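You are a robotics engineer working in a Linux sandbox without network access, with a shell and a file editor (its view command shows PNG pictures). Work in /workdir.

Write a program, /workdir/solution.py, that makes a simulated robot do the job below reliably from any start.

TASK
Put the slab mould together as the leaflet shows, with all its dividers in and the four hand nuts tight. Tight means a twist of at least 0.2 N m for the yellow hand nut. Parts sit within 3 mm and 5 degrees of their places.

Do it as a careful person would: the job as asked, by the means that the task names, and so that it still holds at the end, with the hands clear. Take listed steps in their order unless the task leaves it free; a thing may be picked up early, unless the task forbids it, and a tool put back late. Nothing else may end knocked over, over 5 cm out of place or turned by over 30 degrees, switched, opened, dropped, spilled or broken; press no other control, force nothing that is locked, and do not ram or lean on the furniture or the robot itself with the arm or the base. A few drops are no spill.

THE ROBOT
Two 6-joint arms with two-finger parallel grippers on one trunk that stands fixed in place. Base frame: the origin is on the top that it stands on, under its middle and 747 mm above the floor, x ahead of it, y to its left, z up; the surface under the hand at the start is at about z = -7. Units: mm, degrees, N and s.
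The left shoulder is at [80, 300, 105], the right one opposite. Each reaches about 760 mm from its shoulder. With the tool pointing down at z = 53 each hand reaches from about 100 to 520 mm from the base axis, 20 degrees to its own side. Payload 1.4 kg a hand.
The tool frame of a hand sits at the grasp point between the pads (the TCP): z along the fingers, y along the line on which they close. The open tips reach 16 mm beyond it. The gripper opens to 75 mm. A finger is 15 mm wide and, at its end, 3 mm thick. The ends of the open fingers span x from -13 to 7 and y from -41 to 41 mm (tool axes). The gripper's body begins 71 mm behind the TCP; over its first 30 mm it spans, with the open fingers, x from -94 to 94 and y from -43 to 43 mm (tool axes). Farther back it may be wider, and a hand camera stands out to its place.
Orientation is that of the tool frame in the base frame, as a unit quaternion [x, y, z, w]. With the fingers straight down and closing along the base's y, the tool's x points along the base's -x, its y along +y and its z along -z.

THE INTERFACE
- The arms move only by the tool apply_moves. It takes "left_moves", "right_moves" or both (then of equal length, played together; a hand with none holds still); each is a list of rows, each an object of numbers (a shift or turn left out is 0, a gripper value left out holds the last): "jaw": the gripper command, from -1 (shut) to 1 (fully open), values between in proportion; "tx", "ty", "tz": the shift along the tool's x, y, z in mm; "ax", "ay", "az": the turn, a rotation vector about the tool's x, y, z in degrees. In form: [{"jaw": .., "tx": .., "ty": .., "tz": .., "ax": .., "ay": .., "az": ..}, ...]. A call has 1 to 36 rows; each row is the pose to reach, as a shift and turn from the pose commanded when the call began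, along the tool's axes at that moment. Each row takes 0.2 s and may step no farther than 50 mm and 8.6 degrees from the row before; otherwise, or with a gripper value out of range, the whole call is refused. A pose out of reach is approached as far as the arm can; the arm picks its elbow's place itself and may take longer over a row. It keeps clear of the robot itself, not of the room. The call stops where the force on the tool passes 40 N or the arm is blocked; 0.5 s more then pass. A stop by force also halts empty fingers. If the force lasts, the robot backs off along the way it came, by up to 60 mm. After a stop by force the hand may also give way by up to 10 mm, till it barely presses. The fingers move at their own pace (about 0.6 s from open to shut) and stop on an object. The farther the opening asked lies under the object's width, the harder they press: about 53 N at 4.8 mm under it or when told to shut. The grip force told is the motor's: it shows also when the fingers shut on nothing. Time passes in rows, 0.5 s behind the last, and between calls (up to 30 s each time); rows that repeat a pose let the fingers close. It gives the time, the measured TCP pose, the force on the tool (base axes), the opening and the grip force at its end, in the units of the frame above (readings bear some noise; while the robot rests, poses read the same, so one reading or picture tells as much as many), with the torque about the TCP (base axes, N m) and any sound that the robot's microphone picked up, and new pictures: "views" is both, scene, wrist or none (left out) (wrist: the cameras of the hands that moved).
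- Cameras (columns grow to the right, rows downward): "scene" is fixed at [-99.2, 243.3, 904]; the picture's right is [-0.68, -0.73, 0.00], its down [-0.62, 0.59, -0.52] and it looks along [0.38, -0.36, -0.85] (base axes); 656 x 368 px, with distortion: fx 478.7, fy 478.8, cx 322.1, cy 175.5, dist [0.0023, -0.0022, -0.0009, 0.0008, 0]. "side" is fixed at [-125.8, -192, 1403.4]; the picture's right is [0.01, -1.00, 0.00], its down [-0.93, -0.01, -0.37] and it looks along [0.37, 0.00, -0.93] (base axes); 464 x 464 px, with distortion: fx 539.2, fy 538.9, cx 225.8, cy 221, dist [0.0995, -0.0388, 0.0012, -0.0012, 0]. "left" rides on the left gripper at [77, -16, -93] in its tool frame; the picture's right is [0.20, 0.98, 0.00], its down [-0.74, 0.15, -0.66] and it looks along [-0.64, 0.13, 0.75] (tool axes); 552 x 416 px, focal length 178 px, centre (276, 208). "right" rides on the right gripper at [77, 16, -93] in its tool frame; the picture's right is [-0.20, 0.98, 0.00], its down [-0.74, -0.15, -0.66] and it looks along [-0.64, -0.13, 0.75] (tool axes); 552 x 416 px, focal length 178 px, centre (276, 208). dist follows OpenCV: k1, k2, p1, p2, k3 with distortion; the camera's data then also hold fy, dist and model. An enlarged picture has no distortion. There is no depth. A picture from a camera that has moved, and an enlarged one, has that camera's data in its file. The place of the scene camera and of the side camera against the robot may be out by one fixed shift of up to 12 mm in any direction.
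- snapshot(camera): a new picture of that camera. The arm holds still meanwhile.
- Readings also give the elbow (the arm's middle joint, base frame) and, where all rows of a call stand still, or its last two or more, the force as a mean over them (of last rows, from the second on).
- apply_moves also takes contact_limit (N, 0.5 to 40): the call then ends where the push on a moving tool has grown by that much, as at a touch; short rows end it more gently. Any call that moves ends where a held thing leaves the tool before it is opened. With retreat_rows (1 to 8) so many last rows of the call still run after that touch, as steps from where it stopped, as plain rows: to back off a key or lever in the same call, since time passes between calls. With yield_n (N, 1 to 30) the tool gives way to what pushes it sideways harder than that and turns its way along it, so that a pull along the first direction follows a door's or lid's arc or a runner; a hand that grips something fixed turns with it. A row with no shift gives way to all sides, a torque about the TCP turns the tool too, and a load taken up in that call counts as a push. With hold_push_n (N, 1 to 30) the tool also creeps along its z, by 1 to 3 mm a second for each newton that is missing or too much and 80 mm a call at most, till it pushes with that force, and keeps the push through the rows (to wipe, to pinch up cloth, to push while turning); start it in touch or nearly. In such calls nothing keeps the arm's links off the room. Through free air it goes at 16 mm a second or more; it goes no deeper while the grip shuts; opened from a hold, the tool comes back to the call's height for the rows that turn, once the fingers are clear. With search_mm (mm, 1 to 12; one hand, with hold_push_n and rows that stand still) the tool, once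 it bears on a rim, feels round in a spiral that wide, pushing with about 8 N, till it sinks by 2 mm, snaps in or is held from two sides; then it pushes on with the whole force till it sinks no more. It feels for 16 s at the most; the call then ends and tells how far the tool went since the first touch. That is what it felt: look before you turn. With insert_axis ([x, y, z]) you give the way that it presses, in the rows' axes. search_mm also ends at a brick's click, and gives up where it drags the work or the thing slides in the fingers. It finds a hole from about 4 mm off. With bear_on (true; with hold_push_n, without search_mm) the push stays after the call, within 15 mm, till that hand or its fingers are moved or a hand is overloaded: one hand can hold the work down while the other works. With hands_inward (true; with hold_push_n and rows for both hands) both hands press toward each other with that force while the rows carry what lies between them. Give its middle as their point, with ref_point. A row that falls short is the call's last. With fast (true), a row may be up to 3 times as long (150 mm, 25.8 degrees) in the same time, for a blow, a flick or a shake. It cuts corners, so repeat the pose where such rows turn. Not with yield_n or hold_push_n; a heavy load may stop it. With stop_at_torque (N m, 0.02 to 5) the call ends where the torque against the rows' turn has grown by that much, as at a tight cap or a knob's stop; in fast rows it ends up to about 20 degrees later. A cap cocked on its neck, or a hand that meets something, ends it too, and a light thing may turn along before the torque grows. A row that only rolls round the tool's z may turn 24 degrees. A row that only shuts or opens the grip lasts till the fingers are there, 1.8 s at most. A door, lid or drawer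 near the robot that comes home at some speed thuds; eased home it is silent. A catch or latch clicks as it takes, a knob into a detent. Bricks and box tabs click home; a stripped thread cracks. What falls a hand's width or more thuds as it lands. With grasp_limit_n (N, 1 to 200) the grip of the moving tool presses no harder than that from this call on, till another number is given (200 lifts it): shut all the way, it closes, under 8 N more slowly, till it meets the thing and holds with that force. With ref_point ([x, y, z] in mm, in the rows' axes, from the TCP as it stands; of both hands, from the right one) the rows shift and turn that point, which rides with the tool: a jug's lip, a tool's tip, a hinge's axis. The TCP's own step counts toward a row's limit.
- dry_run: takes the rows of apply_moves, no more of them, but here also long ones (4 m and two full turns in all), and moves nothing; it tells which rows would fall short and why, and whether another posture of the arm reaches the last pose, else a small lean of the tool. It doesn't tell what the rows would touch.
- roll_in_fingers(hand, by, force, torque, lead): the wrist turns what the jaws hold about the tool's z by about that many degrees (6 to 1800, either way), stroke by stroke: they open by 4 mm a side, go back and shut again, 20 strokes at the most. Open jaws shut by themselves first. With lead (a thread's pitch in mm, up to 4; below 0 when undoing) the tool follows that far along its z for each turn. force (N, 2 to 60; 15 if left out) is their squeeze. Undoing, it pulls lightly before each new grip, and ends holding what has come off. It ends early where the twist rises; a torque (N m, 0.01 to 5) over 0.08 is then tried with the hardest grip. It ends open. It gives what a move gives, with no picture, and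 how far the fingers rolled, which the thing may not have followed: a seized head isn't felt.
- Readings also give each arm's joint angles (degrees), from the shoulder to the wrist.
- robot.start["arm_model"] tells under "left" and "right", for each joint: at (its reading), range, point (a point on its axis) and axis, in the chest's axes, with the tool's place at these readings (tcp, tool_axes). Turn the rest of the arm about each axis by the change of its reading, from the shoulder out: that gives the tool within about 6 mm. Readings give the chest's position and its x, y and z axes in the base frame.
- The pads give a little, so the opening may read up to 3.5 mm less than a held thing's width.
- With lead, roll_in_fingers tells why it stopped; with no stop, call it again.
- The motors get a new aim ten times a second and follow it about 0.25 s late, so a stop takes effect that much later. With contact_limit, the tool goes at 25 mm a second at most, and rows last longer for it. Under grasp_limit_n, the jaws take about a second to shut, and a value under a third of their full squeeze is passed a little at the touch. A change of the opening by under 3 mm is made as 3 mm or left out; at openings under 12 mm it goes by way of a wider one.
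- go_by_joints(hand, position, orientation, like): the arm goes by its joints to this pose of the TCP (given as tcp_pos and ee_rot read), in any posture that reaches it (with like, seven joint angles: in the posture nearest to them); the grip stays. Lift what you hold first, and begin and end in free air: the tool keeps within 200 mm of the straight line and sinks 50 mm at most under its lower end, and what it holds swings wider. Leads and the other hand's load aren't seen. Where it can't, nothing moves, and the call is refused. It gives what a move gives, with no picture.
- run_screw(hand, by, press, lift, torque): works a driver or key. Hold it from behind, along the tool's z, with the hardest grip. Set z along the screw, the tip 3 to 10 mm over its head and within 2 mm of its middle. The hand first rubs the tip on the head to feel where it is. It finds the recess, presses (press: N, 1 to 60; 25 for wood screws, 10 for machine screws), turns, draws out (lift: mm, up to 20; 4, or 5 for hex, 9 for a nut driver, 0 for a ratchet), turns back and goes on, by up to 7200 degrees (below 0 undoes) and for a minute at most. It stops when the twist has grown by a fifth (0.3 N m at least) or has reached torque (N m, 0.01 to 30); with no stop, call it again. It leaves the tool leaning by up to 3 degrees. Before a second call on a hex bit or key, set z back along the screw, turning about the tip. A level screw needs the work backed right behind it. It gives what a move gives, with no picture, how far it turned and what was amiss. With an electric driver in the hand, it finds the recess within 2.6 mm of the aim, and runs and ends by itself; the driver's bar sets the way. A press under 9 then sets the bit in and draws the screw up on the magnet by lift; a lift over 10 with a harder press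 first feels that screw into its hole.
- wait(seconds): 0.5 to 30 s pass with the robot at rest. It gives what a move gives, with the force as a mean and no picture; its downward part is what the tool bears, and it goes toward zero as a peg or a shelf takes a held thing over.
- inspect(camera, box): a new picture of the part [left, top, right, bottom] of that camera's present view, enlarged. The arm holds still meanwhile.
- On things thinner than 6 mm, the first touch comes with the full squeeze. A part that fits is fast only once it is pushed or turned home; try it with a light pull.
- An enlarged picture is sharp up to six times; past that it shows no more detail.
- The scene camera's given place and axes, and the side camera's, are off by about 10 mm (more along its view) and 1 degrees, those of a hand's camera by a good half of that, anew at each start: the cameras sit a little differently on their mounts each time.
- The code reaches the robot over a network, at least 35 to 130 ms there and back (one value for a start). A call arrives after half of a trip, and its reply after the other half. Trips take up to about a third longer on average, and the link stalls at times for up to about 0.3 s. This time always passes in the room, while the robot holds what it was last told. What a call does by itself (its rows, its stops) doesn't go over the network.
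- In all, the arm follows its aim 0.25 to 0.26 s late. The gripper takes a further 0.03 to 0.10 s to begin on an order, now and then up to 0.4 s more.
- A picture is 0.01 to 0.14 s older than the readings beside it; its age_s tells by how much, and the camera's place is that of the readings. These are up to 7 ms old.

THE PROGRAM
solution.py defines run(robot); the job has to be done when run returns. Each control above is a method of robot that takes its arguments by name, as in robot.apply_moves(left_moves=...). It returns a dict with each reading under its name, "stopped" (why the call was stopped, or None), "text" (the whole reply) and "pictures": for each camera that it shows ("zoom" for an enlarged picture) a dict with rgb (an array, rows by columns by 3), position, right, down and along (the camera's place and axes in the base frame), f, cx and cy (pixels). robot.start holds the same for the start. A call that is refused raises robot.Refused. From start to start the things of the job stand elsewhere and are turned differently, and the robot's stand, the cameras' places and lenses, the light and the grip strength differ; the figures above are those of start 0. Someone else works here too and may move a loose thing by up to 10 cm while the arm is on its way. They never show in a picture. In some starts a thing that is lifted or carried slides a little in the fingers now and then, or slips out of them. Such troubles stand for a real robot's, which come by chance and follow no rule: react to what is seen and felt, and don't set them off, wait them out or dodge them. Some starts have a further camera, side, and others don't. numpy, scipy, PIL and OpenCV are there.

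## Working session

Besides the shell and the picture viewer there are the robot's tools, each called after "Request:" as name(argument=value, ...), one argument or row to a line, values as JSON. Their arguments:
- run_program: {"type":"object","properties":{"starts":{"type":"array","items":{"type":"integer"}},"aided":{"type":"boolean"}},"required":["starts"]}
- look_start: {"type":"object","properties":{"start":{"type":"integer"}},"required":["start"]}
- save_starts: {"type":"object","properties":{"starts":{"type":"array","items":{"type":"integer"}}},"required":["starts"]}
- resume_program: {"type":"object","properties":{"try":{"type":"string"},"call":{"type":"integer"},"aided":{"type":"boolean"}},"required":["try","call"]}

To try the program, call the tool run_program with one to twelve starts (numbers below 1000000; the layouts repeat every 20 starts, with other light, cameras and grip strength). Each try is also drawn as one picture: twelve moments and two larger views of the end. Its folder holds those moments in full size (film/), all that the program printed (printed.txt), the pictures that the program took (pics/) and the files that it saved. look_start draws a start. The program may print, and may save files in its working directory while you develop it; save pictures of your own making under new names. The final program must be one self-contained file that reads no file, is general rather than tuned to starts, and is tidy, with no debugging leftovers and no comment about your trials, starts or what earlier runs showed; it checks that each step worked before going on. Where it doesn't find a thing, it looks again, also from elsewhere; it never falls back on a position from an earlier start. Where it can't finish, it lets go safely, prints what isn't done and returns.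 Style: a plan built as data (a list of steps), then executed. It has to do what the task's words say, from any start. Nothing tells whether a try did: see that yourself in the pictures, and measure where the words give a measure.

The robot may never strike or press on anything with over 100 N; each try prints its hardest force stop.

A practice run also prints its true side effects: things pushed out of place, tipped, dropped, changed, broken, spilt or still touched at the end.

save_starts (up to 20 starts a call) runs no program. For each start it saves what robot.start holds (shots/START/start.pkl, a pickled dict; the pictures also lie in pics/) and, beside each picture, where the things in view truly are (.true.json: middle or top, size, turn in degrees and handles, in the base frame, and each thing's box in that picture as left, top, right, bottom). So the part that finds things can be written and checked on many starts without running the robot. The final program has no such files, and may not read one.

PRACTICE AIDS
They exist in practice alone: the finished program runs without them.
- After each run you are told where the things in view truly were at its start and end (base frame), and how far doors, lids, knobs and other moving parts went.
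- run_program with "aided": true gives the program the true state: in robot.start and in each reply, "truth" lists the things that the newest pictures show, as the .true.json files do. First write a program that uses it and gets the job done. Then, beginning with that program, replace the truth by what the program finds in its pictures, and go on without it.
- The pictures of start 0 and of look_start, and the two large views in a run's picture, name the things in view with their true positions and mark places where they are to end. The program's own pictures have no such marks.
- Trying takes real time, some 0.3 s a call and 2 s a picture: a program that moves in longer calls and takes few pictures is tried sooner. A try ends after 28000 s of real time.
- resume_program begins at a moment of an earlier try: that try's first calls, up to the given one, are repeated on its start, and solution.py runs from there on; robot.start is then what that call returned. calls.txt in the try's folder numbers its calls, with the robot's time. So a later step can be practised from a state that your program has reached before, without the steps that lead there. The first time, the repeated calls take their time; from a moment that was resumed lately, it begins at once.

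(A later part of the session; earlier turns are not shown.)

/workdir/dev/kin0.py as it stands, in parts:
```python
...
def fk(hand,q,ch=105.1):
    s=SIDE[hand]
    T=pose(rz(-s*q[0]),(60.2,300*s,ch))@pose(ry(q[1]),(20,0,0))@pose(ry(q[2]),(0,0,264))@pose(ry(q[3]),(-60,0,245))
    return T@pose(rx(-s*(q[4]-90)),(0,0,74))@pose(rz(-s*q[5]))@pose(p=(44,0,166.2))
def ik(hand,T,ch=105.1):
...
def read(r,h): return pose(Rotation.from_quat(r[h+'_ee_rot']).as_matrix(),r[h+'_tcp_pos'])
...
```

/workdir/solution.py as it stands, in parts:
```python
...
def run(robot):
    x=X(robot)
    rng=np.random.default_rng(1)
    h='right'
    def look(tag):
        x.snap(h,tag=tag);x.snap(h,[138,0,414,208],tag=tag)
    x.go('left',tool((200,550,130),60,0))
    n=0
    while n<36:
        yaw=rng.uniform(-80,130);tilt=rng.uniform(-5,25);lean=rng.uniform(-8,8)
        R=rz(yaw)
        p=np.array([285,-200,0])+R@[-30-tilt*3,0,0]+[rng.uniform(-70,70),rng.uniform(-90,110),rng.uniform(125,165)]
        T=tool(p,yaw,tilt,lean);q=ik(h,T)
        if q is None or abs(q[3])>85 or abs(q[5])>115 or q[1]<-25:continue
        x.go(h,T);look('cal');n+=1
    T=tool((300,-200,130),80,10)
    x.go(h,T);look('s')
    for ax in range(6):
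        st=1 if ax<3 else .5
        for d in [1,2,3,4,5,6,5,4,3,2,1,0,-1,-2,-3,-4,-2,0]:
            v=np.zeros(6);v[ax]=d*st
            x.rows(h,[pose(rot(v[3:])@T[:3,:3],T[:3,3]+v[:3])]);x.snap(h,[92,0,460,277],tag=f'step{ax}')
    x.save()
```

View /workdir/tmp/a.png

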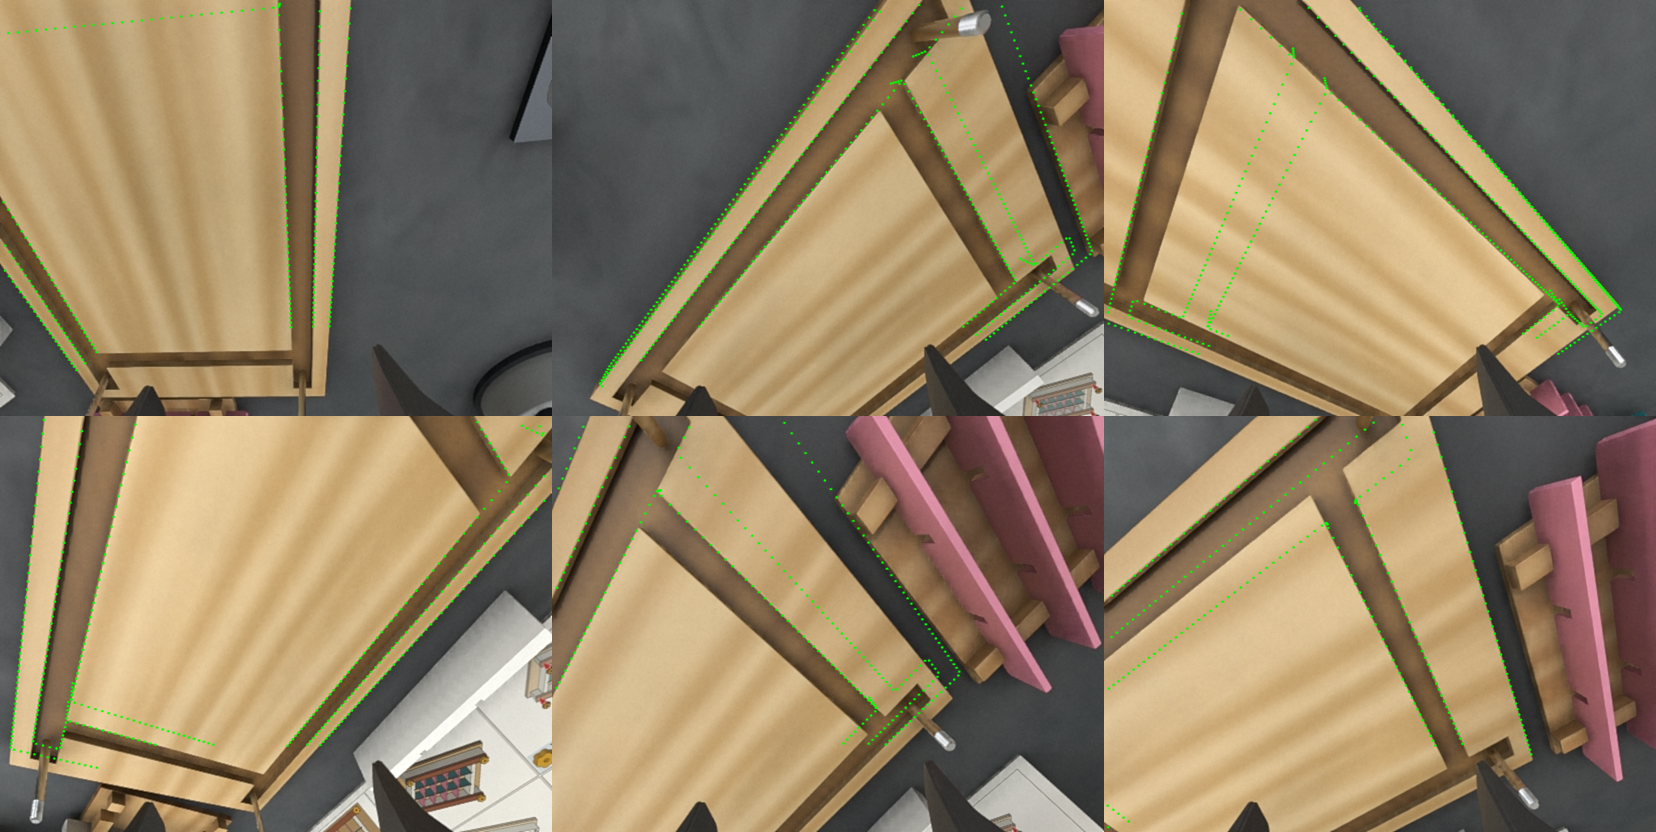

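```bash
cd /workdir; cat > src/a_head.py <<'E'
"""Put the slab mould together: walls, dividers, clamp bars and hand nuts, in the leaflet's order."""
import itertools
from collections import namedtuple

import cv2
import numpy as np
from scipy import ndimage
from scipy.spatial.transform import Rotation

inv = np.linalg.inv
norm = np.linalg.norm


class Trouble(Exception):
    """A step did not work out; the plan may try it again."""


# ---------------------------------------------------------------- rigid motions (mm, degrees)

def rot(vector):
    return cv2.Rodrigues(np.radians(np.asarray(vector, float)))[0]


def rotvec(R):
    return Rotation.from_matrix(R[:3, :3]).as_rotvec(degrees=True)


def pose(R=None, p=(0, 0, 0)):
    T = np.eye(4)
    if R is not None:
        T[:3, :3] = R
    T[:3, 3] = p
    return T


def shift(x=0.0, y=0.0, z=0.0):
    return pose(p=(x, y, z))


def turn(x=0.0, y=0.0, z=0.0):
    return pose(rot((x, y, z)))


def twist(d):
    return pose(rot(d[3:6]), d[:3])


def untwist(T):
    return np.r_[T[:3, 3], rotvec(T)]


def apply(T, points):
    return np.asarray(points, float) @ T[:3, :3].T + T[:3, 3]


def adjoint(T):
    """Carries a small twist from frame T into the frame in which T is given."""
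    A = np.zeros((6, 6))
    A[:3, :3] = A[3:, 3:] = T[:3, :3]
    A[:3, 3:] = np.radians(np.cross(T[:3, 3], T[:3, :3].T).T)
    return A


def spread(*sigmas):
    return np.diag(np.square(np.asarray(sigmas, float)))


def carried(T, cov):
    A = adjoint(T)
    return A @ cov @ A.T


def yaw_of(T):
    return np.degrees(np.arctan2(T[1, 0], T[0, 0]))


def wrap(angle, period=360.0):
    return (angle + period / 2) % period - period / 2
E
cat > src/b_shapes.py <<'E'


# ---------------------------------------------------------------- the parts

class Shape:
    """A union of boxes, with sample points along its convex edges.

    Each sample has a point, a tangent and the normals of the two faces that meet there.
    """

    def __init__(self, material, boxes, holes=(), step=4.0):
        self.material = material
        self.boxes = np.sort(np.array(boxes, float), axis=2)
        self.low, self.high = self.boxes[:, :, 0].min(0), self.boxes[:, :, 1].max(0)
        samples = list(self._box_edges(step))
        for x, y, z, radius in holes:
            for a in np.radians(np.arange(0, 360, 22.5)):
                out = np.array([np.cos(a), np.sin(a), 0])
                samples.append(((x, y, z) + radius * out, (-out[1], out[0], 0), (0, 0, 1), -out))
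        self.samples = np.array(samples, float)

    def _box_edges(self, step):
        cuts = [np.unique(self.boxes[:, a].round(6)) for a in range(3)]
        cells = np.stack(np.meshgrid(*[(c[1:] + c[:-1]) / 2 for c in cuts], indexing="ij"), -1)[..., None, :]
        solid = np.pad(((cells > self.boxes[:, :, 0]) & (cells < self.boxes[:, :, 1])).all(-1).any(-1), 1)
        axes = np.eye(3)
        for a, b, c in ((0, 1, 2), (1, 2, 0), (2, 0, 1)):
            turned = solid.transpose(a, b, c)
            for i, j, k in np.ndindex(len(cuts[a]) - 1, len(cuts[b]), len(cuts[c])):
                around = turned[i + 1, j:j + 2, k:k + 2]
                if around.sum() != 1:
                    continue
                u, v = np.argwhere(around)[0]
                start, end = cuts[a][i:i + 2]
                count = max(2, round((end - start) / step))
                for t in np.linspace(start, end, count + 2)[1:-1]:
                    point = t * axes[a] + cuts[b][j] * axes[b] + cuts[c][k] * axes[c]
                    yield point, axes[a], (1 - 2 * u) * axes[b], (1 - 2 * v) * axes[c]

    def hides(self, eye, points):
        """Which of the points lie behind this shape, seen from the eye (all in its own frame)."""
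        ray = points - eye
        ray = 1 / np.where(np.abs(ray) < 1e-9, 1e-9, ray)

        def crossed(low, high, rays):
            a, b = (low - eye) * rays, (high - eye) * rays
            enter, leave = np.minimum(a, b).max(-1), np.maximum(a, b).min(-1)
            return (enter < leave) & (enter < 1) & (leave > 0)

        hit = crossed(self.low, self.high, ray)
        if len(self.boxes) > 1:
            hit[hit] = crossed(self.boxes[:, :, 0], self.boxes[:, :, 1], ray[hit, None]).any(1)
        return hit
E
cat > src/c_vision.py <<'E'


# ---------------------------------------------------------------- pictures and edge fitting

GREY = np.array([0.30, 0.59, 0.11])
# For each material, the mix of red, green and blue in which it outshines what lies around it.
CONTRAST = {
    "wood": (1.0, 0.1, -1.0),
    "white": (-0.2, 0.2, 1.0),
    "teal": (-1.0, 0.5, 0.5),
    "pink": (0.7, -1.4, 0.7),
    "rust": (1.2, -1.5, 0.3),
    "yellow": (0.0, 1.0, -1.0),
    "black": (-0.4, -0.4, -0.2),
}

Body = namedtuple("Body", "shape pose")
Fit = namedtuple("Fit", "pose cov support count")


class View:
    """A picture, with the pose of its camera in the frame in which things are to be fitted."""

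    def __init__(self, picture):
        self.rgb = np.asarray(picture["rgb"], np.float32)
        self.f = float(picture["f"])
        self.centre = np.array([picture["cx"], picture["cy"]], float) - 0.5
        self.size = np.array(self.rgb.shape[1::-1])
        u, _, vt = np.linalg.svd(np.array([picture[k] for k in ("right", "down", "along")], float).T)
        self.pose = pose(u @ vt, picture["position"])
        self.screens = []

    def pixels(self, points):
        """Pixels of points given in the camera's frame."""
        return points[..., :2] / np.maximum(points[..., 2:], 1.0) * self.f + self.centre

    def project(self, points):
        return self.pixels(apply(inv(self.pose), points))

    def shows(self, pixels, margin=3):
        return ((pixels >= margin) & (pixels <= self.size - 1 - margin)).all(-1)

    def rays(self, pixels):
        flat = (np.asarray(pixels, float) - self.centre) / self.f
        return np.concatenate([flat, np.ones_like(flat[..., :1])], -1) @ self.pose[:3, :3].T

    def on_level(self, pixels, z):
        rays = self.rays(pixels)
        return self.pose[:3, 3] + rays * (z - self.pose[2, 3]) / np.minimum(rays[..., 2:], -1e-3)

    def colours(self, pixels):
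        grid = np.asarray(pixels, np.float32)
        taken = cv2.remap(self.rgb, grid.reshape(len(grid), -1, 2), None, cv2.INTER_LINEAR,
                          borderMode=cv2.BORDER_REPLICATE)
        return taken.reshape(grid.shape[:-1] + (3,))


def unhidden(eye, points, bodies):
    free = np.ones(len(points), bool)
    for body in bodies:
        back = inv(body.pose)
        free[free] = ~body.shape.hides(apply(back, eye), apply(back, points[free]))
    return free


class Edges:
    """The visible edge samples of some bodies in one view, and the picture's profile across each."""

    def __init__(self, view, bodies, X, stride=1):
        self.view = view
        self.to_camera = inv(view.pose)
        C = self.to_camera @ X
        eye = inv(C)[:3, 3]
        samples = np.concatenate([b.shape.samples[::stride] @ b.pose[:3, :3].T for b in bodies])
        owner = np.concatenate([np.full(len(b.shape.samples[::stride]), i) for i, b in enumerate(bodies)])
        samples[:, 0] += np.array([b.pose[:3, 3] for b in bodies])[owner]
        sight = eye - samples[:, 0]
        facing = np.einsum("nij,nj->ni", samples[:, 2:], sight / norm(sight, axis=1, keepdims=True))
        local = apply(C, samples[:, 0])
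        keep = (local[:, 2] > 15) & view.shows(view.pixels(local)) & (facing.max(1) > 0.1)
        lifted = samples[keep, 0] + 0.03 * (samples[keep, 2] + samples[keep, 3])
        screens = [Body(s.shape, inv(X) @ s.pose) for s in view.screens]
        keep[keep] = unhidden(eye, lifted, screens + list(bodies))
        samples, facing, local, owner = samples[keep], facing[keep], local[keep], owner[keep]

        pixels = view.pixels(local)
        along = view.pixels(local + 0.1 * samples[:, 1] @ C[:3, :3].T) - pixels
        along /= norm(along, axis=1, keepdims=True) + 1e-12
        across = along[:, ::-1] * (1, -1)
        # Where both faces show, the upper one is the brighter; on an outline the part outshines its ground.
        crease = facing.min(1) > 0.04
        height = samples[:, 2:, 2]
        bright = np.where(crease, height.argmax(1), facing.argmax(1))
        inward = -samples[np.arange(len(samples)), 3 - bright]
        side = ((view.pixels(local + 0.1 * inward @ C[:3, :3].T) - pixels) * across).sum(1)
        usable = ~crease | (height.max(1) > 0.7)
        mix = np.where(crease[:, None], GREY, np.array([CONTRAST[b.shape.material] for b in bodies])[owner])
        self.points, self.owner, self.mix = samples[usable, 0], owner[usable], mix[usable]
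        self.pixels, self.along = pixels[usable], along[usable]
        self.across = (across * np.where(side < 0, -1, 1)[:, None])[usable]

    def offsets(self, X):
        """How far each sample moves across its edge under pose X, and the slope of that by a twist."""
        C = self.to_camera @ X
        local = apply(C, self.points)
        moved = ((self.view.pixels(local) - self.pixels) * self.across).sum(1)
        depth = np.maximum(local[:, 2:], 1.0)
        slope = np.c_[self.across, -(self.across * local[:, :2] / depth).sum(1)] * self.view.f / depth @ C[:3, :3]
        return moved, np.c_[slope, np.radians(np.cross(self.points, slope))]

    def candidates(self, reach, count=4):
        """The places and strengths of the best steps of the right sign across each sample."""
        steps = np.arange(-reach - 2, reach + 2.1, 0.5)
        grid = (self.pixels[:, None, None] + self.across[:, None, None] * steps[:, None]
                + self.along[:, None, None] * np.array([-1.0, 0.0, 1.0])[:, None, None])
        profile = self.view.colours(grid).mean(1)
        rise = (profile[:, 4:] + profile[:, 3:-1] - profile[:, 1:-3] - profile[:, :-4]) / 3
        signed = np.einsum("nkc,nc->nk", rise, self.mix)[:, 1:-1]
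        size = norm(rise, axis=2)
        before, at, after = size[:, :-2], size[:, 1:-1], size[:, 2:]
        peak = (at >= before) & (at > after) & (signed > 1.5) & (at > 5) & self.view.shows(grid[:, 1, 3:-3], 1)
        strength = np.where(peak, signed / (np.abs(signed) + 4), 0)
        place = steps[3:-3] + 0.25 * (before - after) / np.minimum(before - 2 * at + after, -1e-6)
        best = np.argsort(-strength, axis=1)[:, :count]
        strength = np.take_along_axis(strength, best, 1)
        return np.where(strength > 0, np.take_along_axis(place, best, 1), 1e3), strength


def nearest_steps(places, strengths, moved, width):
    """Residual and robust weight of the step that suits each sample best."""
    gap = places - moved[..., None]
    weight = strengths / (1 + (gap / width) ** 2) ** 2
    best = weight.argmax(-1)[..., None]
    return np.take_along_axis(gap, best, -1)[..., 0], np.take_along_axis(weight, best, -1)[..., 0]


def search_pose(view, bodies, X, cov, tries=60):
    """Many guesses round X slide onto the picture's edges; the best supported one wins."""
    edges = Edges(view, bodies, X, stride=1 + sum(len(b.shape.samples) for b in bodies) // 900)
    if len(edges.points) < 8:
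        return X
    J = edges.offsets(X)[1]
    sigma = np.percentile(np.sqrt(np.einsum("ni,ij,nj->n", J, cov, J)), 80)
    places, strengths = edges.candidates(int(np.clip(3 * sigma, 4, 45)), 5)
    stiffness = inv(cov)
    d = np.random.default_rng(0).normal(size=(tries, 6)) @ np.linalg.cholesky(cov).T * 1.2
    d[0] = 0
    for width in np.geomspace(max(2.0, 0.9 * sigma), 1.5, 8):
        gap, weight = nearest_steps(places, strengths, d @ J.T, width)
        weight = weight / width ** 2
        H = (weight[:, None] * J.T) @ J + stiffness
        d = d + np.linalg.solve(H, ((weight * gap) @ J - d @ stiffness)[..., None])[..., 0]
    score = nearest_steps(places, strengths, d @ J.T, 1.5)[1].sum(1) - 0.3 * ((d @ stiffness) * d).sum(1)
    return X @ twist(d[score.argmax()])


def fit_pose(views, bodies, guess, cov, search=True):
    """The pose that lays the bodies' edges on those in the views, starting from an uncertain guess."""
    X = guess
    if search:
        X = search_pose(views[0], bodies, X, cov)
        X = search_pose(views[0], bodies, X, cov / 4, tries=20)
    H = stiffness = inv(cov)
    for reach, widths in ((5, (3.0, 2.0, 1.5)), (3, (1.5, 1.0, 1.0))):
        sets = [e for e in (Edges(v, bodies, X) for v in views) if len(e.points)]
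        if not sets:
            return Fit(guess, cov, 0.0, 0)
        places, strengths = map(np.concatenate, zip(*[e.candidates(reach, 2) for e in sets]))
        for width in widths:
            moved, J = map(np.concatenate, zip(*[e.offsets(X) for e in sets]))
            gap, weight = nearest_steps(places, strengths, moved, width)
            H = J.T @ (J * weight[:, None]) + stiffness
            X = X @ twist(np.linalg.solve(H, J.T @ (weight * gap) - stiffness @ untwist(inv(guess) @ X)))
    found = np.abs(gap) < 0.8
    return Fit(X, inv(H), float(found.mean()), int(found.sum()))
E
cat > dev/u.py <<'E'
import sys,glob,pickle,json,time
for _f in sorted(glob.glob('/workdir/src/[a-y]_*.py')): exec(compile(open(_f).read(),_f,'exec'))
np.set_printoptions(suppress=True,linewidth=170,precision=2)
def load(path):
    d=json.load(open(path+'.json'));d['rgb']=cv2.imread(path+'.png')[:,:,::-1].copy();return View(d)
def mont(ims,c,out='/workdir/tmp/a.png'):
    h=max(i.shape[0] for i in ims);w=max(i.shape[1] for i in ims);o=[]
    for i in ims:
        a=np.zeros((h,w,3),np.uint8);a[:i.shape[0],:i.shape[1]]=i;o.append(a)
    while len(o)%c:o.append(o[0]*0)
    cv2.imwrite(out,np.vstack([np.hstack(o[i:i+c]) for i in range(0,len(o),c)]))
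def img(v,k=1,gamma=1): return np.clip(cv2.resize((v.rgb[:,:,::-1]/255)**gamma*255,None,fx=k,fy=k,interpolation=cv2.INTER_CUBIC),0,255).astype(np.uint8)
def dots(im,px,col=(0,255,0),k=1,r=10):
    for p in px:
        if np.abs(p).max()<5000:cv2.circle(im,tuple(np.round(((p+.5)*k-.5)*16).astype(int).tolist()),r,col,-1,cv2.LINE_AA,4)
    return im
def draw(v,bodies,X,im=None,k=1,txt=None):
    if im is None: im=img(v,k)
    e=Edges(v,bodies,X)
    if len(e.points):
        pl,st=e.candidates(3,2);ok=np.abs(pl).min(1)<.8
        dots(im,e.pixels[ok],(0,255,0),k);dots(im,e.pixels[~ok],(0,0,255),k)
    if txt:cv2.putText(im,txt,(3,14),0,.5,(0,255,255),1)
    return im
def rect(v,X,z,x0,x1,y0,y1,k,axes=(0,1,2)):
    A,B=np.meshgrid(np.arange(x0,x1,1/k),np.arange(y1,y0,-1/k));P=np.zeros(A.shape+(3,));P[...,axes[0]]=A;P[...,axes[1]]=B;P[...,axes[2]]=z
    px=v.project(apply(X,P));return (v.colours(px)[:,:,::-1]*v.shows(px,0)[...,None]).astype(np.uint8).copy()
def bundle(groups,make,g,free,rounds=3,pri=None):
    """groups: list of [views,X]; make(g)->Shape with the same cut topology."""
    g=np.array(g,float)
    for it in range(rounds):
        sh=make(g);B=[Body(sh,np.eye(4))];H=np.eye(len(free))*1e-2;b=np.zeros(len(free));dc=[];sup=[]
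        for j in free:
            e=g.copy();e[j]+=.01;dc.append([(c2-c)/.01 for c,c2 in zip(cuts(sh),cuts(make(e)))])
        for G in groups:
            f=fit_pose(G[0],B,G[1],spread(2,2,2,1,1,1),search=False);G[1]=f.pose;sup.append(f.support);A=[];r=[];w=[]
            for v in G[0]:
                e=Edges(v,B,G[1])
                if not len(e.points):continue
                m,J=e.offsets(G[1]);gap,wt=nearest_steps(*e.candidates(4,3),m,1.5 if it<rounds-2 else .8)
                Jg=np.stack([(J[:,:3]*np.stack([np.interp(e.points[:,a],cuts(sh)[a],d[a]) for a in range(3)],1)).sum(1) for d in dc],1)
                A.append(np.c_[J,Jg]);r.append(gap);w.append(wt)
            if not A:continue
            A,r,w=map(np.concatenate,(A,r,w));M=A.T@(A*w[:,None]);y=A.T@(w*r);K=M[6:,:6]@inv(M[:6,:6]+np.eye(6)*1e-2)
            H+=M[6:,6:]-K@M[:6,6:];b+=y[6:]-K@y[:6]
        g[free]+=np.linalg.solve(H,b);print(g,round(np.mean(sup),3))
    print('sd',np.sqrt(np.diag(inv(H))));return g
def cuts(sh): return [np.unique(sh.boxes[:,a].round(6)) for a in range(3)]
E
cat > dev/geo_base.py <<'E'
from u import *
log=pickle.load(open('runs/006_start0/log.pkl','rb'))
def base(g):
    x1,x2,x3,x4,y1,y2,y3,z1,z2=g
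    B=[[(-x4,x4),(-y3,y3),(-z2,-z1)],[(-x1,x1),(-y1,y1),(-z1,0)]]
    for s in(1,-1):B+=[[(s*x2,s*x3),(-y1,y1),(-z1,0)],[(s*x3,s*x4),(-y2,y2),(-z1,0)],[(-x4,x4),(s*y2,s*y3),(-z1,0)]]
    return Shape('wood',B)
g=np.array([108,124.2,152.3,163,78.9,95,106.6,4,14]);B=[Body(base(g),np.eye(4))]
FING=Shape('black',[[(-25,12),(-60,60),(-71,19)],[(-94,40),(-80,80),(-130,-40)]])
import kin0
def hv(l):
    v=View(list(l['pics'].values())[0]);v.screens=[Body(FING,kin0.read(l['state'],'right'))];return v
W=pose(rot((0,0,87.3)),(284,-177,7))
groups=[];t=time.time();out=[]
for i,l in enumerate(log):
    if l['name']=='snapshot' and l['tag']=='cal':
        vs=[hv(l),hv(log[i+1])];T=kin0.read(l['state'],'right')
        f=fit_pose(vs,B,W,carried(inv(W)@T,spread(10,10,8,3,3,3))+spread(12,12,5,.1,.1,1))
        groups.append([vs,f.pose,l]);print(round(f.support,2),f.count,end=' | ')
print(time.time()-t)
g=bundle(groups,base,g,[0,1,2,4,5,6,8],6)
B=[Body(base(g),np.eye(4))]
mont([draw(G[0][0],B,G[1])[:250] for G in groups[:12]],3)
out=[(G[2]['tag'],G[2]['state'],G[2]['cmd']['right'],inv(G[1])@G[0][0].pose,G[0][0].pose,fit_pose(G[0],B,G[1],spread(9,9,9,3,3,3),False)[1:]) for G in groups]
X=W
for l in log:
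    if l['name']=='inspect' and l['tag'].startswith('s'):
        v=hv(l);T=kin0.read(l['state'],'right')
        f=fit_pose([hv(log[l['n']-2]),v] if l['tag']=='s' else [v],B,X,carried(inv(W)@T,spread(15,15,8,3,3,3) if l['tag']=='s' else spread(2,2,2,.6,.6,.6)));X=f.pose
        out.append((l['tag'],l['state'],l['cmd']['right'],inv(X)@v.pose,v.pose,f[1:]))
pickle.dump(out,open('tmp/arm0.pkl','wb'))
E
time python3 dev/geo_base.py
```

```text
0.95 524 | 0.85 833 | 0.99 767 | 0.99 871 | 0.98 603 | 0.99 597 | 0.98 735 | 0.78 551 | 0.99 593 | 0.87 641 | 0.98 650 | 0.98 853 | 0.74 469 | 0.99 570 | 0.94 683 | 0.92 900 | 0.82 698 | 0.85 720 | 0.82 449 | 0.83 836 | 0.99 611 | 0.95 542 | 1.0 656 | 0.98 631 | 0.98 571 | 0.98 647 | 0.98 629 | 1.0 348 | 0.98 623 | 0.98 728 | 0.71 571 | 0.84 609 | 0.89 884 | 0.99 626 | 1.0 318 | 0.84 591 | 1.590254545211792
[108.06 124.23 152.39 163.    78.91  95.05 106.59   4.    16.52] 0.925
[108.07 124.24 152.4  163.    78.92  95.06 106.6    4.    17.06] 0.953
[108.07 124.25 152.4  163.    78.92  95.06 106.6    4.    17.12] 0.954
[108.07 124.25 152.41 163.    78.92  95.06 106.6    4.    17.12] 0.954
[108.07 124.25 152.4  163.    78.93  95.07 106.62   4.    17.12] 0.954
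[108.08 124.25 152.4  163.    78.93  95.07 106.62   4.    17.11] 0.955
sd [0.03 0.03 0.05 0.04 0.04 0.04 0.09]
real	0m10.131s
user	0m9.451s
sys	0m0.534s
```

View /workdir/tmp/a.png

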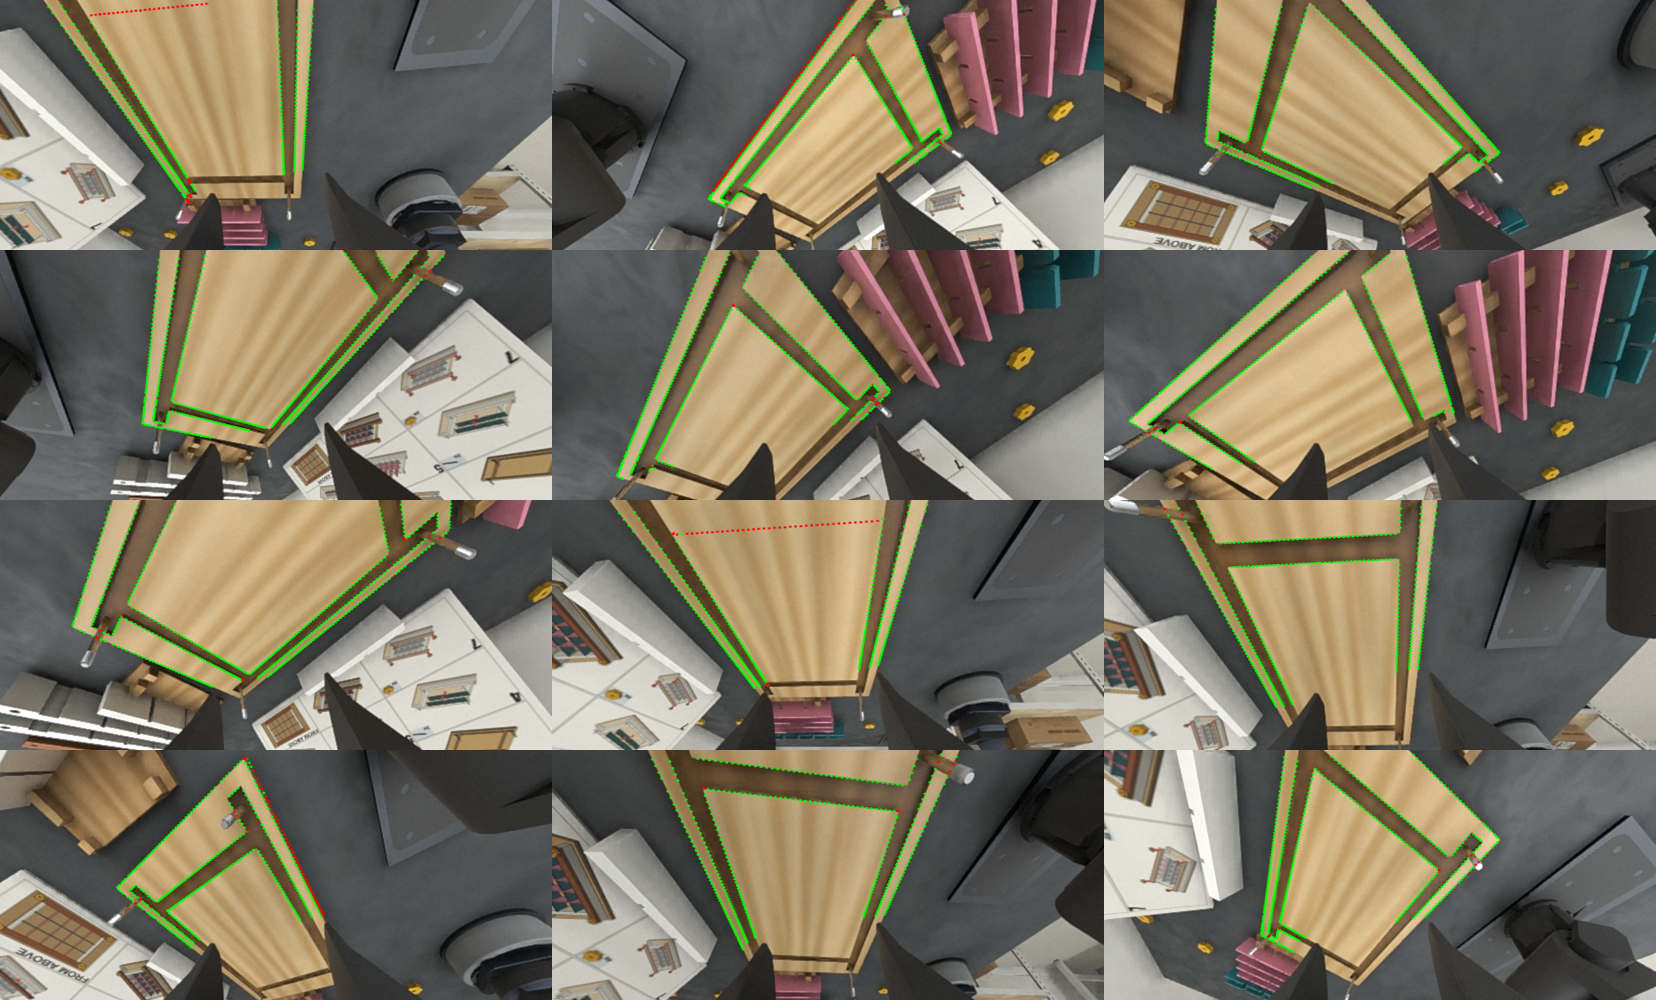

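```bash
cd /workdir; cat > dev/arm0.py <<'E'
from u import *
import kin0
from scipy.optimize import least_squares
D=pickle.load(open('tmp/arm0.pkl','rb'));h='right'
for d in D:d[3][:3,3]*=.994
cal=[d for d in D if d[0]=='cal' and d[5][1]>.88 and np.sqrt(np.diag(d[5][0]))[:3].max()<1]
print(len(cal))
M0=inv(kin0.read(cal[0][1],h))@cal[0][4]
print('mount sd',np.std([untwist(inv(M0)@inv(kin0.read(d[1],h))@d[4]) for d in D],0))
Q=np.array([kin0.ik(h,d[4]@inv(M0)) for d in cal]);QC=np.array([kin0.ik(h,d[2]) for d in cal])
print('q-cmd mean',(Q-QC).mean(0),'sd',(Q-QC).std(0))
def feats(q):
    a=np.radians([q[1],q[1]+q[2]-13.76,q[1]+q[2]+q[3]]);return np.sin(a)
def model(x,q,mode,e):
    dq=x[12:18].copy()
    if mode>=1:
        s=feats(q);dq[1]+=x[18:21]@s;dq[2]+=x[21:23]@s[1:];dq[3]+=x[23]*s[2];dq[4]+=x[24]*np.sin(np.radians(q[4]-90))
    if mode>=2: dq+=x[25:31]*(q-Q.mean(0))/100
    if mode>=3: dq+=x[31:37]*e
    return kin0.fk(h,q+dq)@twist(x[6:12])@M0
W0=pose(rot((0,0,87.3)),(284,-177,10))
for mode in range(4):
    def res(x):
        W=twist(np.r_[0,0,0,0,0,0])@W0@twist(x[:6]*[1,1,1,0,0,1])
        o=[]
        for d,q,qc in zip(cal,Q,QC):
            A=model(x,q,mode,np.clip((q-qc-(Q-QC).mean(0))/(Q-QC).std(0),-1,1))@inv(M0);Bm=W@d[3]@inv(M0)
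            o.append(np.r_[A[:3,3]-Bm[:3,3],rotvec(A@inv(Bm))*4])
        return np.r_[np.ravel(o),x*.1]
    r=least_squares(res,np.zeros(37));R=r.fun[:-37].reshape(-1,6)/[1,1,1,4,4,4]
    print(mode,'rms',R.std(0),'\n W',r.x[:6],'mount',r.x[6:12],'off',r.x[12:18],'\n',r.x[18:25],r.x[25:31],r.x[31:])
    if mode==1:W=W0@twist(r.x[:6]*[1,1,1,0,0,1])
for ax in range(6):
    S=[d for d in D if d[0]==f'step{ax}'];i0=[d[0] for d in D].index(f'step{ax}')-1;d0=D[i0]
    f=lambda A,B:np.r_[A[:3,3]-B[:3,3],rotvec(A@inv(B))]
    print('axis',ax)
    for d in S[::1 if ax<3 else 3]:
        print('%5.1f'%f(d[2],d0[2])[ax],f(d[4]@inv(M0),d0[4]@inv(M0)).round(1),f(W@d[3]@inv(M0),W@d0[3]@inv(M0)).round(1),(kin0.ik(h,d[4]@inv(M0))-kin0.ik(h,d[2])))
E
python3 dev/arm0.py
```

```text
27
mount sd [0.19 0.19 0.17 0.06 0.05 0.05]
q-cmd mean [ 0.14 -0.03  0.    0.03  0.01  0.18] sd [0.35 0.28 0.35 0.38 0.29 0.4 ]
0 rms [0.4  0.43 0.38 0.16 0.12 0.11] 
 W [ 14.42 -27.04   4.47  -0.     0.     4.42] mount [-8.98  2.29  5.83  0.    0.04 -2.19] off [ 3.73 -0.34  0.02 -6.27 -0.31 -0.44] 
 [0. 0. 0. 0. 0. 0. 0.] [0. 0. 0. 0. 0. 0.] [0. 0. 0. 0. 0. 0.]
1 rms [0.41 0.41 0.34 0.15 0.12 0.12] 
 W [ 14.17 -26.63   3.74  -0.    -0.     4.42] mount [-8.99  2.29  6.71 -0.   -0.03 -2.2 ] off [ 3.72  0.17 -0.12 -6.2  -0.31 -0.44] 
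 [ 0.2  -0.6   0.12  0.19 -0.11  0.2  -0.53] [0. 0. 0. 0. 0. 0.] [0. 0. 0. 0. 0. 0.]
2 rms [0.4  0.43 0.33 0.14 0.12 0.11] 
 W [ 14.35 -26.92   2.49   0.    -0.     4.42] mount [-9.    2.33  6.44 -0.   -0.02 -2.22] off [ 3.72 -0.86 -0.8  -6.58 -0.27 -0.42] 
 [ 1.05  0.61 -0.03  1.18  0.08  0.54 -1.67] [-0.21 -1.74 -0.29  0.88  1.95 -0.06] [0. 0. 0. 0. 0. 0.]
3 rms [0.45 0.29 0.25 0.1  0.11 0.09] 
 W [ 14.3  -26.84   2.87  -0.     0.     4.4 ] mount [-9.2   2.31  5.49  0.03 -0.02 -2.2 ] off [ 3.72 -1.21 -0.69 -6.71 -0.31 -0.43] 
 [ 0.82  0.89  0.19  1.22  0.02  0.4  -1.06] [-0.09 -1.36 -0.48  0.52  1.39 -0.01] [ 0.11 -0.1  -0.01 -0.04  0.1   0.05]
axis 0
  1.0 [ 1.4  1.   0.3  0.  -0.   0. ] [ 1.   1.1  0.1 -0.  -0.   0. ] [-0.17 -0.05  0.28  0.13  0.07  0.12]
  2.0 [ 1.7  1.  -0.2  0.  -0.   0. ] [ 1.4  1.2 -0.2 -0.  -0.   0. ] [-0.09 -0.16  0.49  0.05  0.09  0.21]
  3.0 [ 3.   2.   0.3  0.  -0.1  0.1] [ 2.8  2.3  0.4  0.  -0.1  0.1] [ 0.07 -0.08  0.3   0.07  0.11  0.32]
  4.0 [ 3.   2.   0.3  0.  -0.1  0.1] [ 2.8  2.3  0.4  0.  -0.1  0.1] [ 0.16 -0.28  0.5   0.06  0.12  0.41]
  5.0 [ 5.2  2.4  0.5  0.1 -0.1  0.1] [ 4.4  2.9  0.7  0.  -0.1  0.2] [ 0.14 -0.03  0.2   0.09  0.11  0.35]
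  6.0 [ 5.4  1.9  0.3  0.  -0.1  0.2] [ 4.6  2.4  0.3 -0.1 -0.1  0.4] [ 0.11 -0.18  0.41  0.09  0.11  0.28]
  5.0 [ 5.9  1.6  0.7  0.1 -0.2  0.2] [ 5.1  2.1  0.8 -0.  -0.2  0.5] [-0.06 -0.03  0.17  0.09  0.12  0.02]
  4.0 [ 5.6  1.8  0.7  0.1 -0.2  0.3] [ 5.   2.3  0.8 -0.  -0.2  0.5] [-0.07  0.13  0.01  0.11  0.1  -0.06]
  3.0 [ 5.5  1.7  1.3  0.1 -0.3  0.3] [ 5.   2.2  1.4  0.  -0.3  0.5] [-0.18  0.18 -0.17  0.1   0.09 -0.18]
  2.0 [ 4.6  2.1  1.4  0.1 -0.3  0.4] [ 4.1  2.5  1.6  0.1 -0.3  0.4] [-0.11  0.27 -0.29  0.17  0.09 -0.15]
  1.0 [ 3.5  1.7  2.   0.2 -0.4  0.3] [ 3.4  1.9  2.5  0.2 -0.5  0.4] [-0.17  0.05 -0.21  0.14  0.1  -0.19]
  0.0 [ 3.4  1.9  2.   0.2 -0.4  0.3] [ 3.3  2.1  2.5  0.2 -0.4  0.4] [-0.22  0.24 -0.39  0.14  0.1  -0.24]
 -1.0 [ 2.9  2.6  2.   0.2 -0.4  0.4] [ 2.4  2.7  2.4  0.2 -0.4  0.4] [-0.17  0.43 -0.58  0.17  0.05 -0.2 ]
 -2.0 [ 1.3  2.2  1.8  0.2 -0.4  0.4] [ 1.1  2.2  2.2  0.2 -0.4  0.4] [-0.17  0.28 -0.38  0.12  0.07 -0.2 ]
 -3.0 [ 0.5  1.7  1.5  0.2 -0.4  0.4] [ 0.1  1.6  2.1  0.2 -0.4  0.4] [-0.31  0.28 -0.32  0.09  0.03 -0.35]
 -4.0 [-1.3  2.4  1.9  0.2 -0.5  0.4] [-1.8  2.1  2.3  0.3 -0.4  0.5] [-0.07  0.1  -0.25  0.08  0.1  -0.13]
 -2.0 [-1.   2.   1.7  0.2 -0.4  0.3] [-1.6  1.7  2.   0.2 -0.3  0.5] [-0.02 -0.17  0.07  0.11  0.07  0.05]
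  0.0 [ 0.1  2.   1.2  0.1 -0.3  0.3] [-0.8  1.9  1.4  0.1 -0.2  0.6] [ 0.07 -0.24  0.24  0.12  0.09  0.12]
axis 1
  1.0 [-0.1  0.3 -0.  -0.   0.   0.1] [-0.1  0.3 -0.   0.  -0.   0. ] [-0.04 -0.3   0.31  0.16  0.08 -0.07]
  2.0 [ 0.6  1.2 -0.1  0.1 -0.2  0.1] [ 0.9  1.3 -0.   0.1 -0.2 -0. ] [-0.13 -0.37  0.38 -0.04  0.06 -0.2 ]
  3.0 [ 0.2  2.1 -0.4  0.1 -0.   0.1] [ 0.5  2.2 -0.4  0.1 -0.1 -0.1] [-0.13 -0.32  0.41  0.01  0.03 -0.17]
  4.0 [ 0.7  2.9 -0.9 -0.   0.1  0.1] [ 1.   3.1 -1.   0.   0.1 -0.1] [-0.21 -0.12  0.32  0.05  0.02 -0.24]
  5.0 [ 0.   4.1 -0.8  0.   0.1  0.1] [ 0.3  4.2 -0.9  0.1  0.1 -0.1] [-0.13 -0.22  0.39  0.1   0.   -0.22]
  6.0 [-0.3  5.6 -0.9  0.1  0.1  0.1] [-0.4  5.6 -0.9  0.2  0.1 -0.1] [-0.03 -0.3   0.51 -0.02 -0.03 -0.11]
  5.0 [-0.1  5.2 -0.8  0.1  0.1  0.1] [-0.3  5.2 -0.8  0.2  0.1 -0.1] [ 0.07 -0.2   0.39 -0.02 -0.01  0.07]
  4.0 [ 0.2  4.7 -0.7  0.1  0.1 -0. ] [-0.3  4.7 -0.8  0.2  0.1 -0. ] [ 0.12 -0.09  0.26 -0.02 -0.01  0.22]
  3.0 [ 0.2  4.8 -0.7  0.1  0.1 -0. ] [-0.3  4.8 -0.8  0.2  0.1 -0. ] [ 0.33  0.01  0.17 -0.06  0.02  0.42]
  2.0 [ 0.6  3.9 -0.8  0.1  0.1 -0. ] [ 0.2  3.9 -0.8  0.1  0.1 -0. ] [ 0.33  0.06  0.14 -0.11  0.04  0.42]
  1.0 [ 1.6  2.7 -1.   0.   0.  -0.1] [ 1.2  2.9 -0.8  0.1  0.  -0.1] [ 0.23  0.22  0.03 -0.18  0.07  0.36]
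  0.0 [ 2.9  0.7 -1.   0.  -0.1 -0.1] [ 2.7  1.  -0.8  0.1 -0.1 -0.1] [-0.05  0.3  -0.05 -0.22  0.09  0.08]
 -1.0 [ 2.9  0.8 -0.9  0.  -0.1 -0.1] [ 2.7  1.1 -0.8  0.1 -0.1 -0.1] [ 0.17  0.39 -0.16 -0.24  0.13  0.3 ]
 -2.0 [ 2.9 -1.2  0.   0.  -0.2 -0.1] [ 2.9 -0.9  0.1  0.  -0.2 -0.1] [-0.01  0.26 -0.25 -0.07  0.13  0.09]
 -3.0 [ 2.4 -1.5 -0.1  0.  -0.2 -0.1] [ 2.5 -1.2 -0.1 -0.  -0.2 -0. ] [ 0.18  0.23 -0.18 -0.1   0.16  0.27]
 -4.0 [ 2.7 -2.8 -0.5 -0.  -0.1 -0.1] [ 3.1 -2.4 -0.3 -0.1 -0.2 -0.1] [ 0.12  0.29 -0.14 -0.18  0.18  0.23]
 -2.0 [ 2.3 -1.8 -0.5  0.  -0.1  0. ] [ 2.9 -1.4 -0.3 -0.  -0.2 -0.2] [-0.06  0.11  0.02 -0.13  0.14 -0.02]
  0.0 [ 1.4 -0.6 -0.3 -0.  -0.1  0.1] [ 1.9 -0.3 -0.3 -0.  -0.1 -0.1] [-0.14 -0.05  0.12  0.04  0.1  -0.2 ]
axis 2
  1.0 [ 0.  0.  0.  0. -0. -0.] [0. 0. 0. 0. 0. 0.] [-0.14 -0.05  0.36 -0.19  0.1  -0.2 ]
  2.0 [-0.1  0.2  1.1  0.  -0.  -0. ] [-0.1  0.2  1.3  0.  -0.   0. ] [-0.1  -0.1   0.38 -0.23  0.08 -0.12]
  3.0 [-0.6 -0.1  1.4 -0.   0.1 -0.1] [-0.6 -0.3  1.5 -0.   0.1 -0. ] [-0.13 -0.12  0.54 -0.24  0.08 -0.12]
  4.0 [-0.8  0.1  1.4 -0.   0.1 -0. ] [-0.6 -0.1  1.5 -0.   0.1 -0. ] [-0.08 -0.14  0.79 -0.48  0.08 -0.09]
  5.0 [-0.4  0.7  3.   0.   0.  -0. ] [-0.6  0.5  3.1  0.   0.  -0. ] [ 0.01 -0.09  0.62 -0.46  0.08 -0.02]
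  6.0 [-0.2  0.7  4.3  0.1 -0.1 -0.1] [-0.3  0.4  4.3  0.1 -0.  -0. ] [-0.02 -0.14  0.6  -0.48  0.07 -0.01]
  5.0 [-0.   0.4  4.1  0.1 -0.1 -0.1] [-0.2  0.2  4.3  0.1 -0.  -0. ] [-0.08 -0.11  0.37 -0.27  0.08 -0.01]
  4.0 [-0.   0.4  4.1  0.1 -0.1 -0.1] [-0.2  0.2  4.4  0.1 -0.  -0. ] [-0.08 -0.09  0.13 -0.04  0.08 -0.01]
  3.0 [ 0.5  0.9  4.1  0.1 -0.2 -0.1] [ 0.3  0.7  4.4  0.2 -0.1 -0. ] [-0.03 -0.05 -0.12  0.05  0.08  0.02]
  2.0 [ 0.5  0.8  2.1  0.1 -0.2 -0.1] [ 0.3  0.7  2.4  0.2 -0.1 -0. ] [-0.04 -0.07  0.13 -0.18  0.1  -0.01]
  1.0 [ 0.2  1.2  1.4  0.1 -0.1 -0. ] [ 0.1  1.2  1.3  0.1 -0.1 -0. ] [ 0.05 -0.04  0.02 -0.06  0.09  0.03]
  0.0 [ 0.3  1.1  0.5  0.1 -0.2 -0.1] [ 0.1  1.1  0.4  0.1 -0.1 -0. ] [ 0.02 -0.06  0.03 -0.08  0.08  0.04]
 -1.0 [-0.   0.9 -1.1  0.1 -0.1 -0.1] [-0.   0.9 -0.9  0.1 -0.  -0. ] [ 0.01 -0.06  0.15 -0.1   0.09  0.02]
 -2.0 [-0.6  0.  -1.9  0.   0.1 -0.1] [-0.7  0.  -1.8  0.   0.1 -0. ] [-0.11 -0.1   0.16  0.1   0.08 -0.02]
 -3.0 [-1.1  0.3 -2.9 -0.   0.1 -0.1] [-0.9  0.3 -2.9 -0.   0.2 -0. ] [ 0.01 -0.14  0.19  0.14  0.09  0.03]
 -4.0 [ 0.2  0.3 -2.8  0.1 -0.1 -0.2] [ 0.   0.4 -2.7  0.1 -0.  -0. ] [-0.14 -0.04 -0.14  0.19  0.07 -0.02]
 -2.0 [-0.3  0.  -2.7  0.   0.1 -0.2] [-0.6  0.1 -2.8  0.   0.1 -0. ] [-0.14 -0.05  0.29 -0.09  0.07 -0.01]
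  0.0 [ 0.1  0.4 -1.   0.1 -0.1 -0.2] [-0.2  0.4 -1.1  0.1 -0.  -0. ] [-0.08 -0.1   0.39 -0.31  0.1   0.01]
axis 3
  0.5 [-0.   0.5 -0.2  0.4  0.2 -0.1] [-0.2  0.5  0.   0.4  0.2  0.1] [-0.02  0.14  0.21 -0.18  0.07  0.14]
  2.0 [-0.   0.6  0.7  1.4  0.3 -0.2] [0.1 0.6 1.3 1.3 0.3 0. ] [ 0.3   0.38 -0.21  0.2   0.57  0.57]
  2.5 [ 0.7 -0.5  1.1  2.6  0.2  0.1] [ 1.1 -0.5  2.5  2.4  0.2  0.3] [-0.34  0.12 -0.07  0.1  -0.09 -0.29]
  1.0 [-0.   0.1  0.7  1.3 -0.1  0.3] [ 0.2  0.1  1.6  1.3 -0.1  0.3] [-0.23 -0.3   0.4  -0.29 -0.21 -0.4 ]
 -0.5 [ 0.1  0.1  1.8 -0.1 -0.2  0.2] [ 0.2  0.   1.9 -0.  -0.2  0.1] [-0.25 -0.44  0.28 -0.23 -0.22 -0.29]
 -2.0 [-0.3  0.2  1.5 -1.8 -0.1  0. ] [-0.3  0.1  1.1 -1.6 -0.1 -0.3] [-0.09 -0.31  0.24 -0.14 -0.02 -0.02]
axis 4
  0.5 [-0.4 -0.2  0.   0.2  0.3 -0.1] [-0.3 -0.3 -0.1  0.2  0.2 -0.1] [-0.07 -0.37  0.4  -0.18  0.15  0.32]
  2.0 [-0.2  0.  -0.2  0.2  1.3  0.1] [-0.2  0.  -0.8  0.1  1.3  0.1] [ 0.06 -0.66  0.73 -0.6   0.29  0.21]
  2.5 [ 0.2 -1.  -0.5 -0.2  2.4  0. ] [ 0.1 -1.  -1.6 -0.4  2.3  0.1] [-0.11 -0.08  0.26 -0.04  0.39  0.1 ]
  1.0 [ 1.4  0.5 -1.   0.1  1.  -0. ] [ 1.6  0.7 -1.3  0.1  1.  -0.2] [-0.13  0.26  0.03 -0.19  0.06  0.14]
 -0.5 [-0.   0.3  0.7  0.5 -0.3  0.1] [ 0.4  0.3  0.8  0.6 -0.3 -0.1] [-0.31 -0.03 -0.1   0.26 -0.38 -0.14]
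 -2.0 [ 0.1  0.4 -0.   0.5 -1.8  0.4] [ 0.3  0.5  1.1  0.7 -1.7  0.2] [-0.29  0.03 -0.01  0.18 -0.43 -0.42]
axis 5
  0.5 [0.1 0.3 0.4 0.2 0.2 0.4] [0.  0.3 0.6 0.1 0.2 0.4] [-0.15 -0.38  0.33 -0.07 -0.    0.01]
  2.0 [ 1.   0.4 -0.2  0.1  0.1  2. ] [ 1.   0.6  0.3 -0.1 -0.   1.8] [-0.1  -0.29  0.38 -0.31  0.15  0.03]
  2.5 [0.1 1.  0.  0.2 0.2 2.7] [-0.1  1.   0.2 -0.   0.1  2.6] [-0.05 -0.32  0.34 -0.12 -0.08 -0.11]
  1.0 [0.4 0.7 0.4 0.3 0.4 1.4] [-0.   0.7  0.7  0.1  0.3  1.5] [-0.17 -0.19  0.12  0.13 -0.2  -0.48]
 -0.5 [-0.2  0.8  1.   0.1  0.5 -0.1] [ 0.1  0.8  1.2  0.1  0.5 -0.2] [-0.01 -0.14 -0.04  0.39 -0.06 -0.27]
 -2.0 [ 0.6  0.9  0.8  0.3  0.4 -1.8] [ 0.9  0.9  1.1  0.4  0.5 -1.7] [-0.17 -0.1  -0.04  0.2  -0.19 -0.3 ]
```

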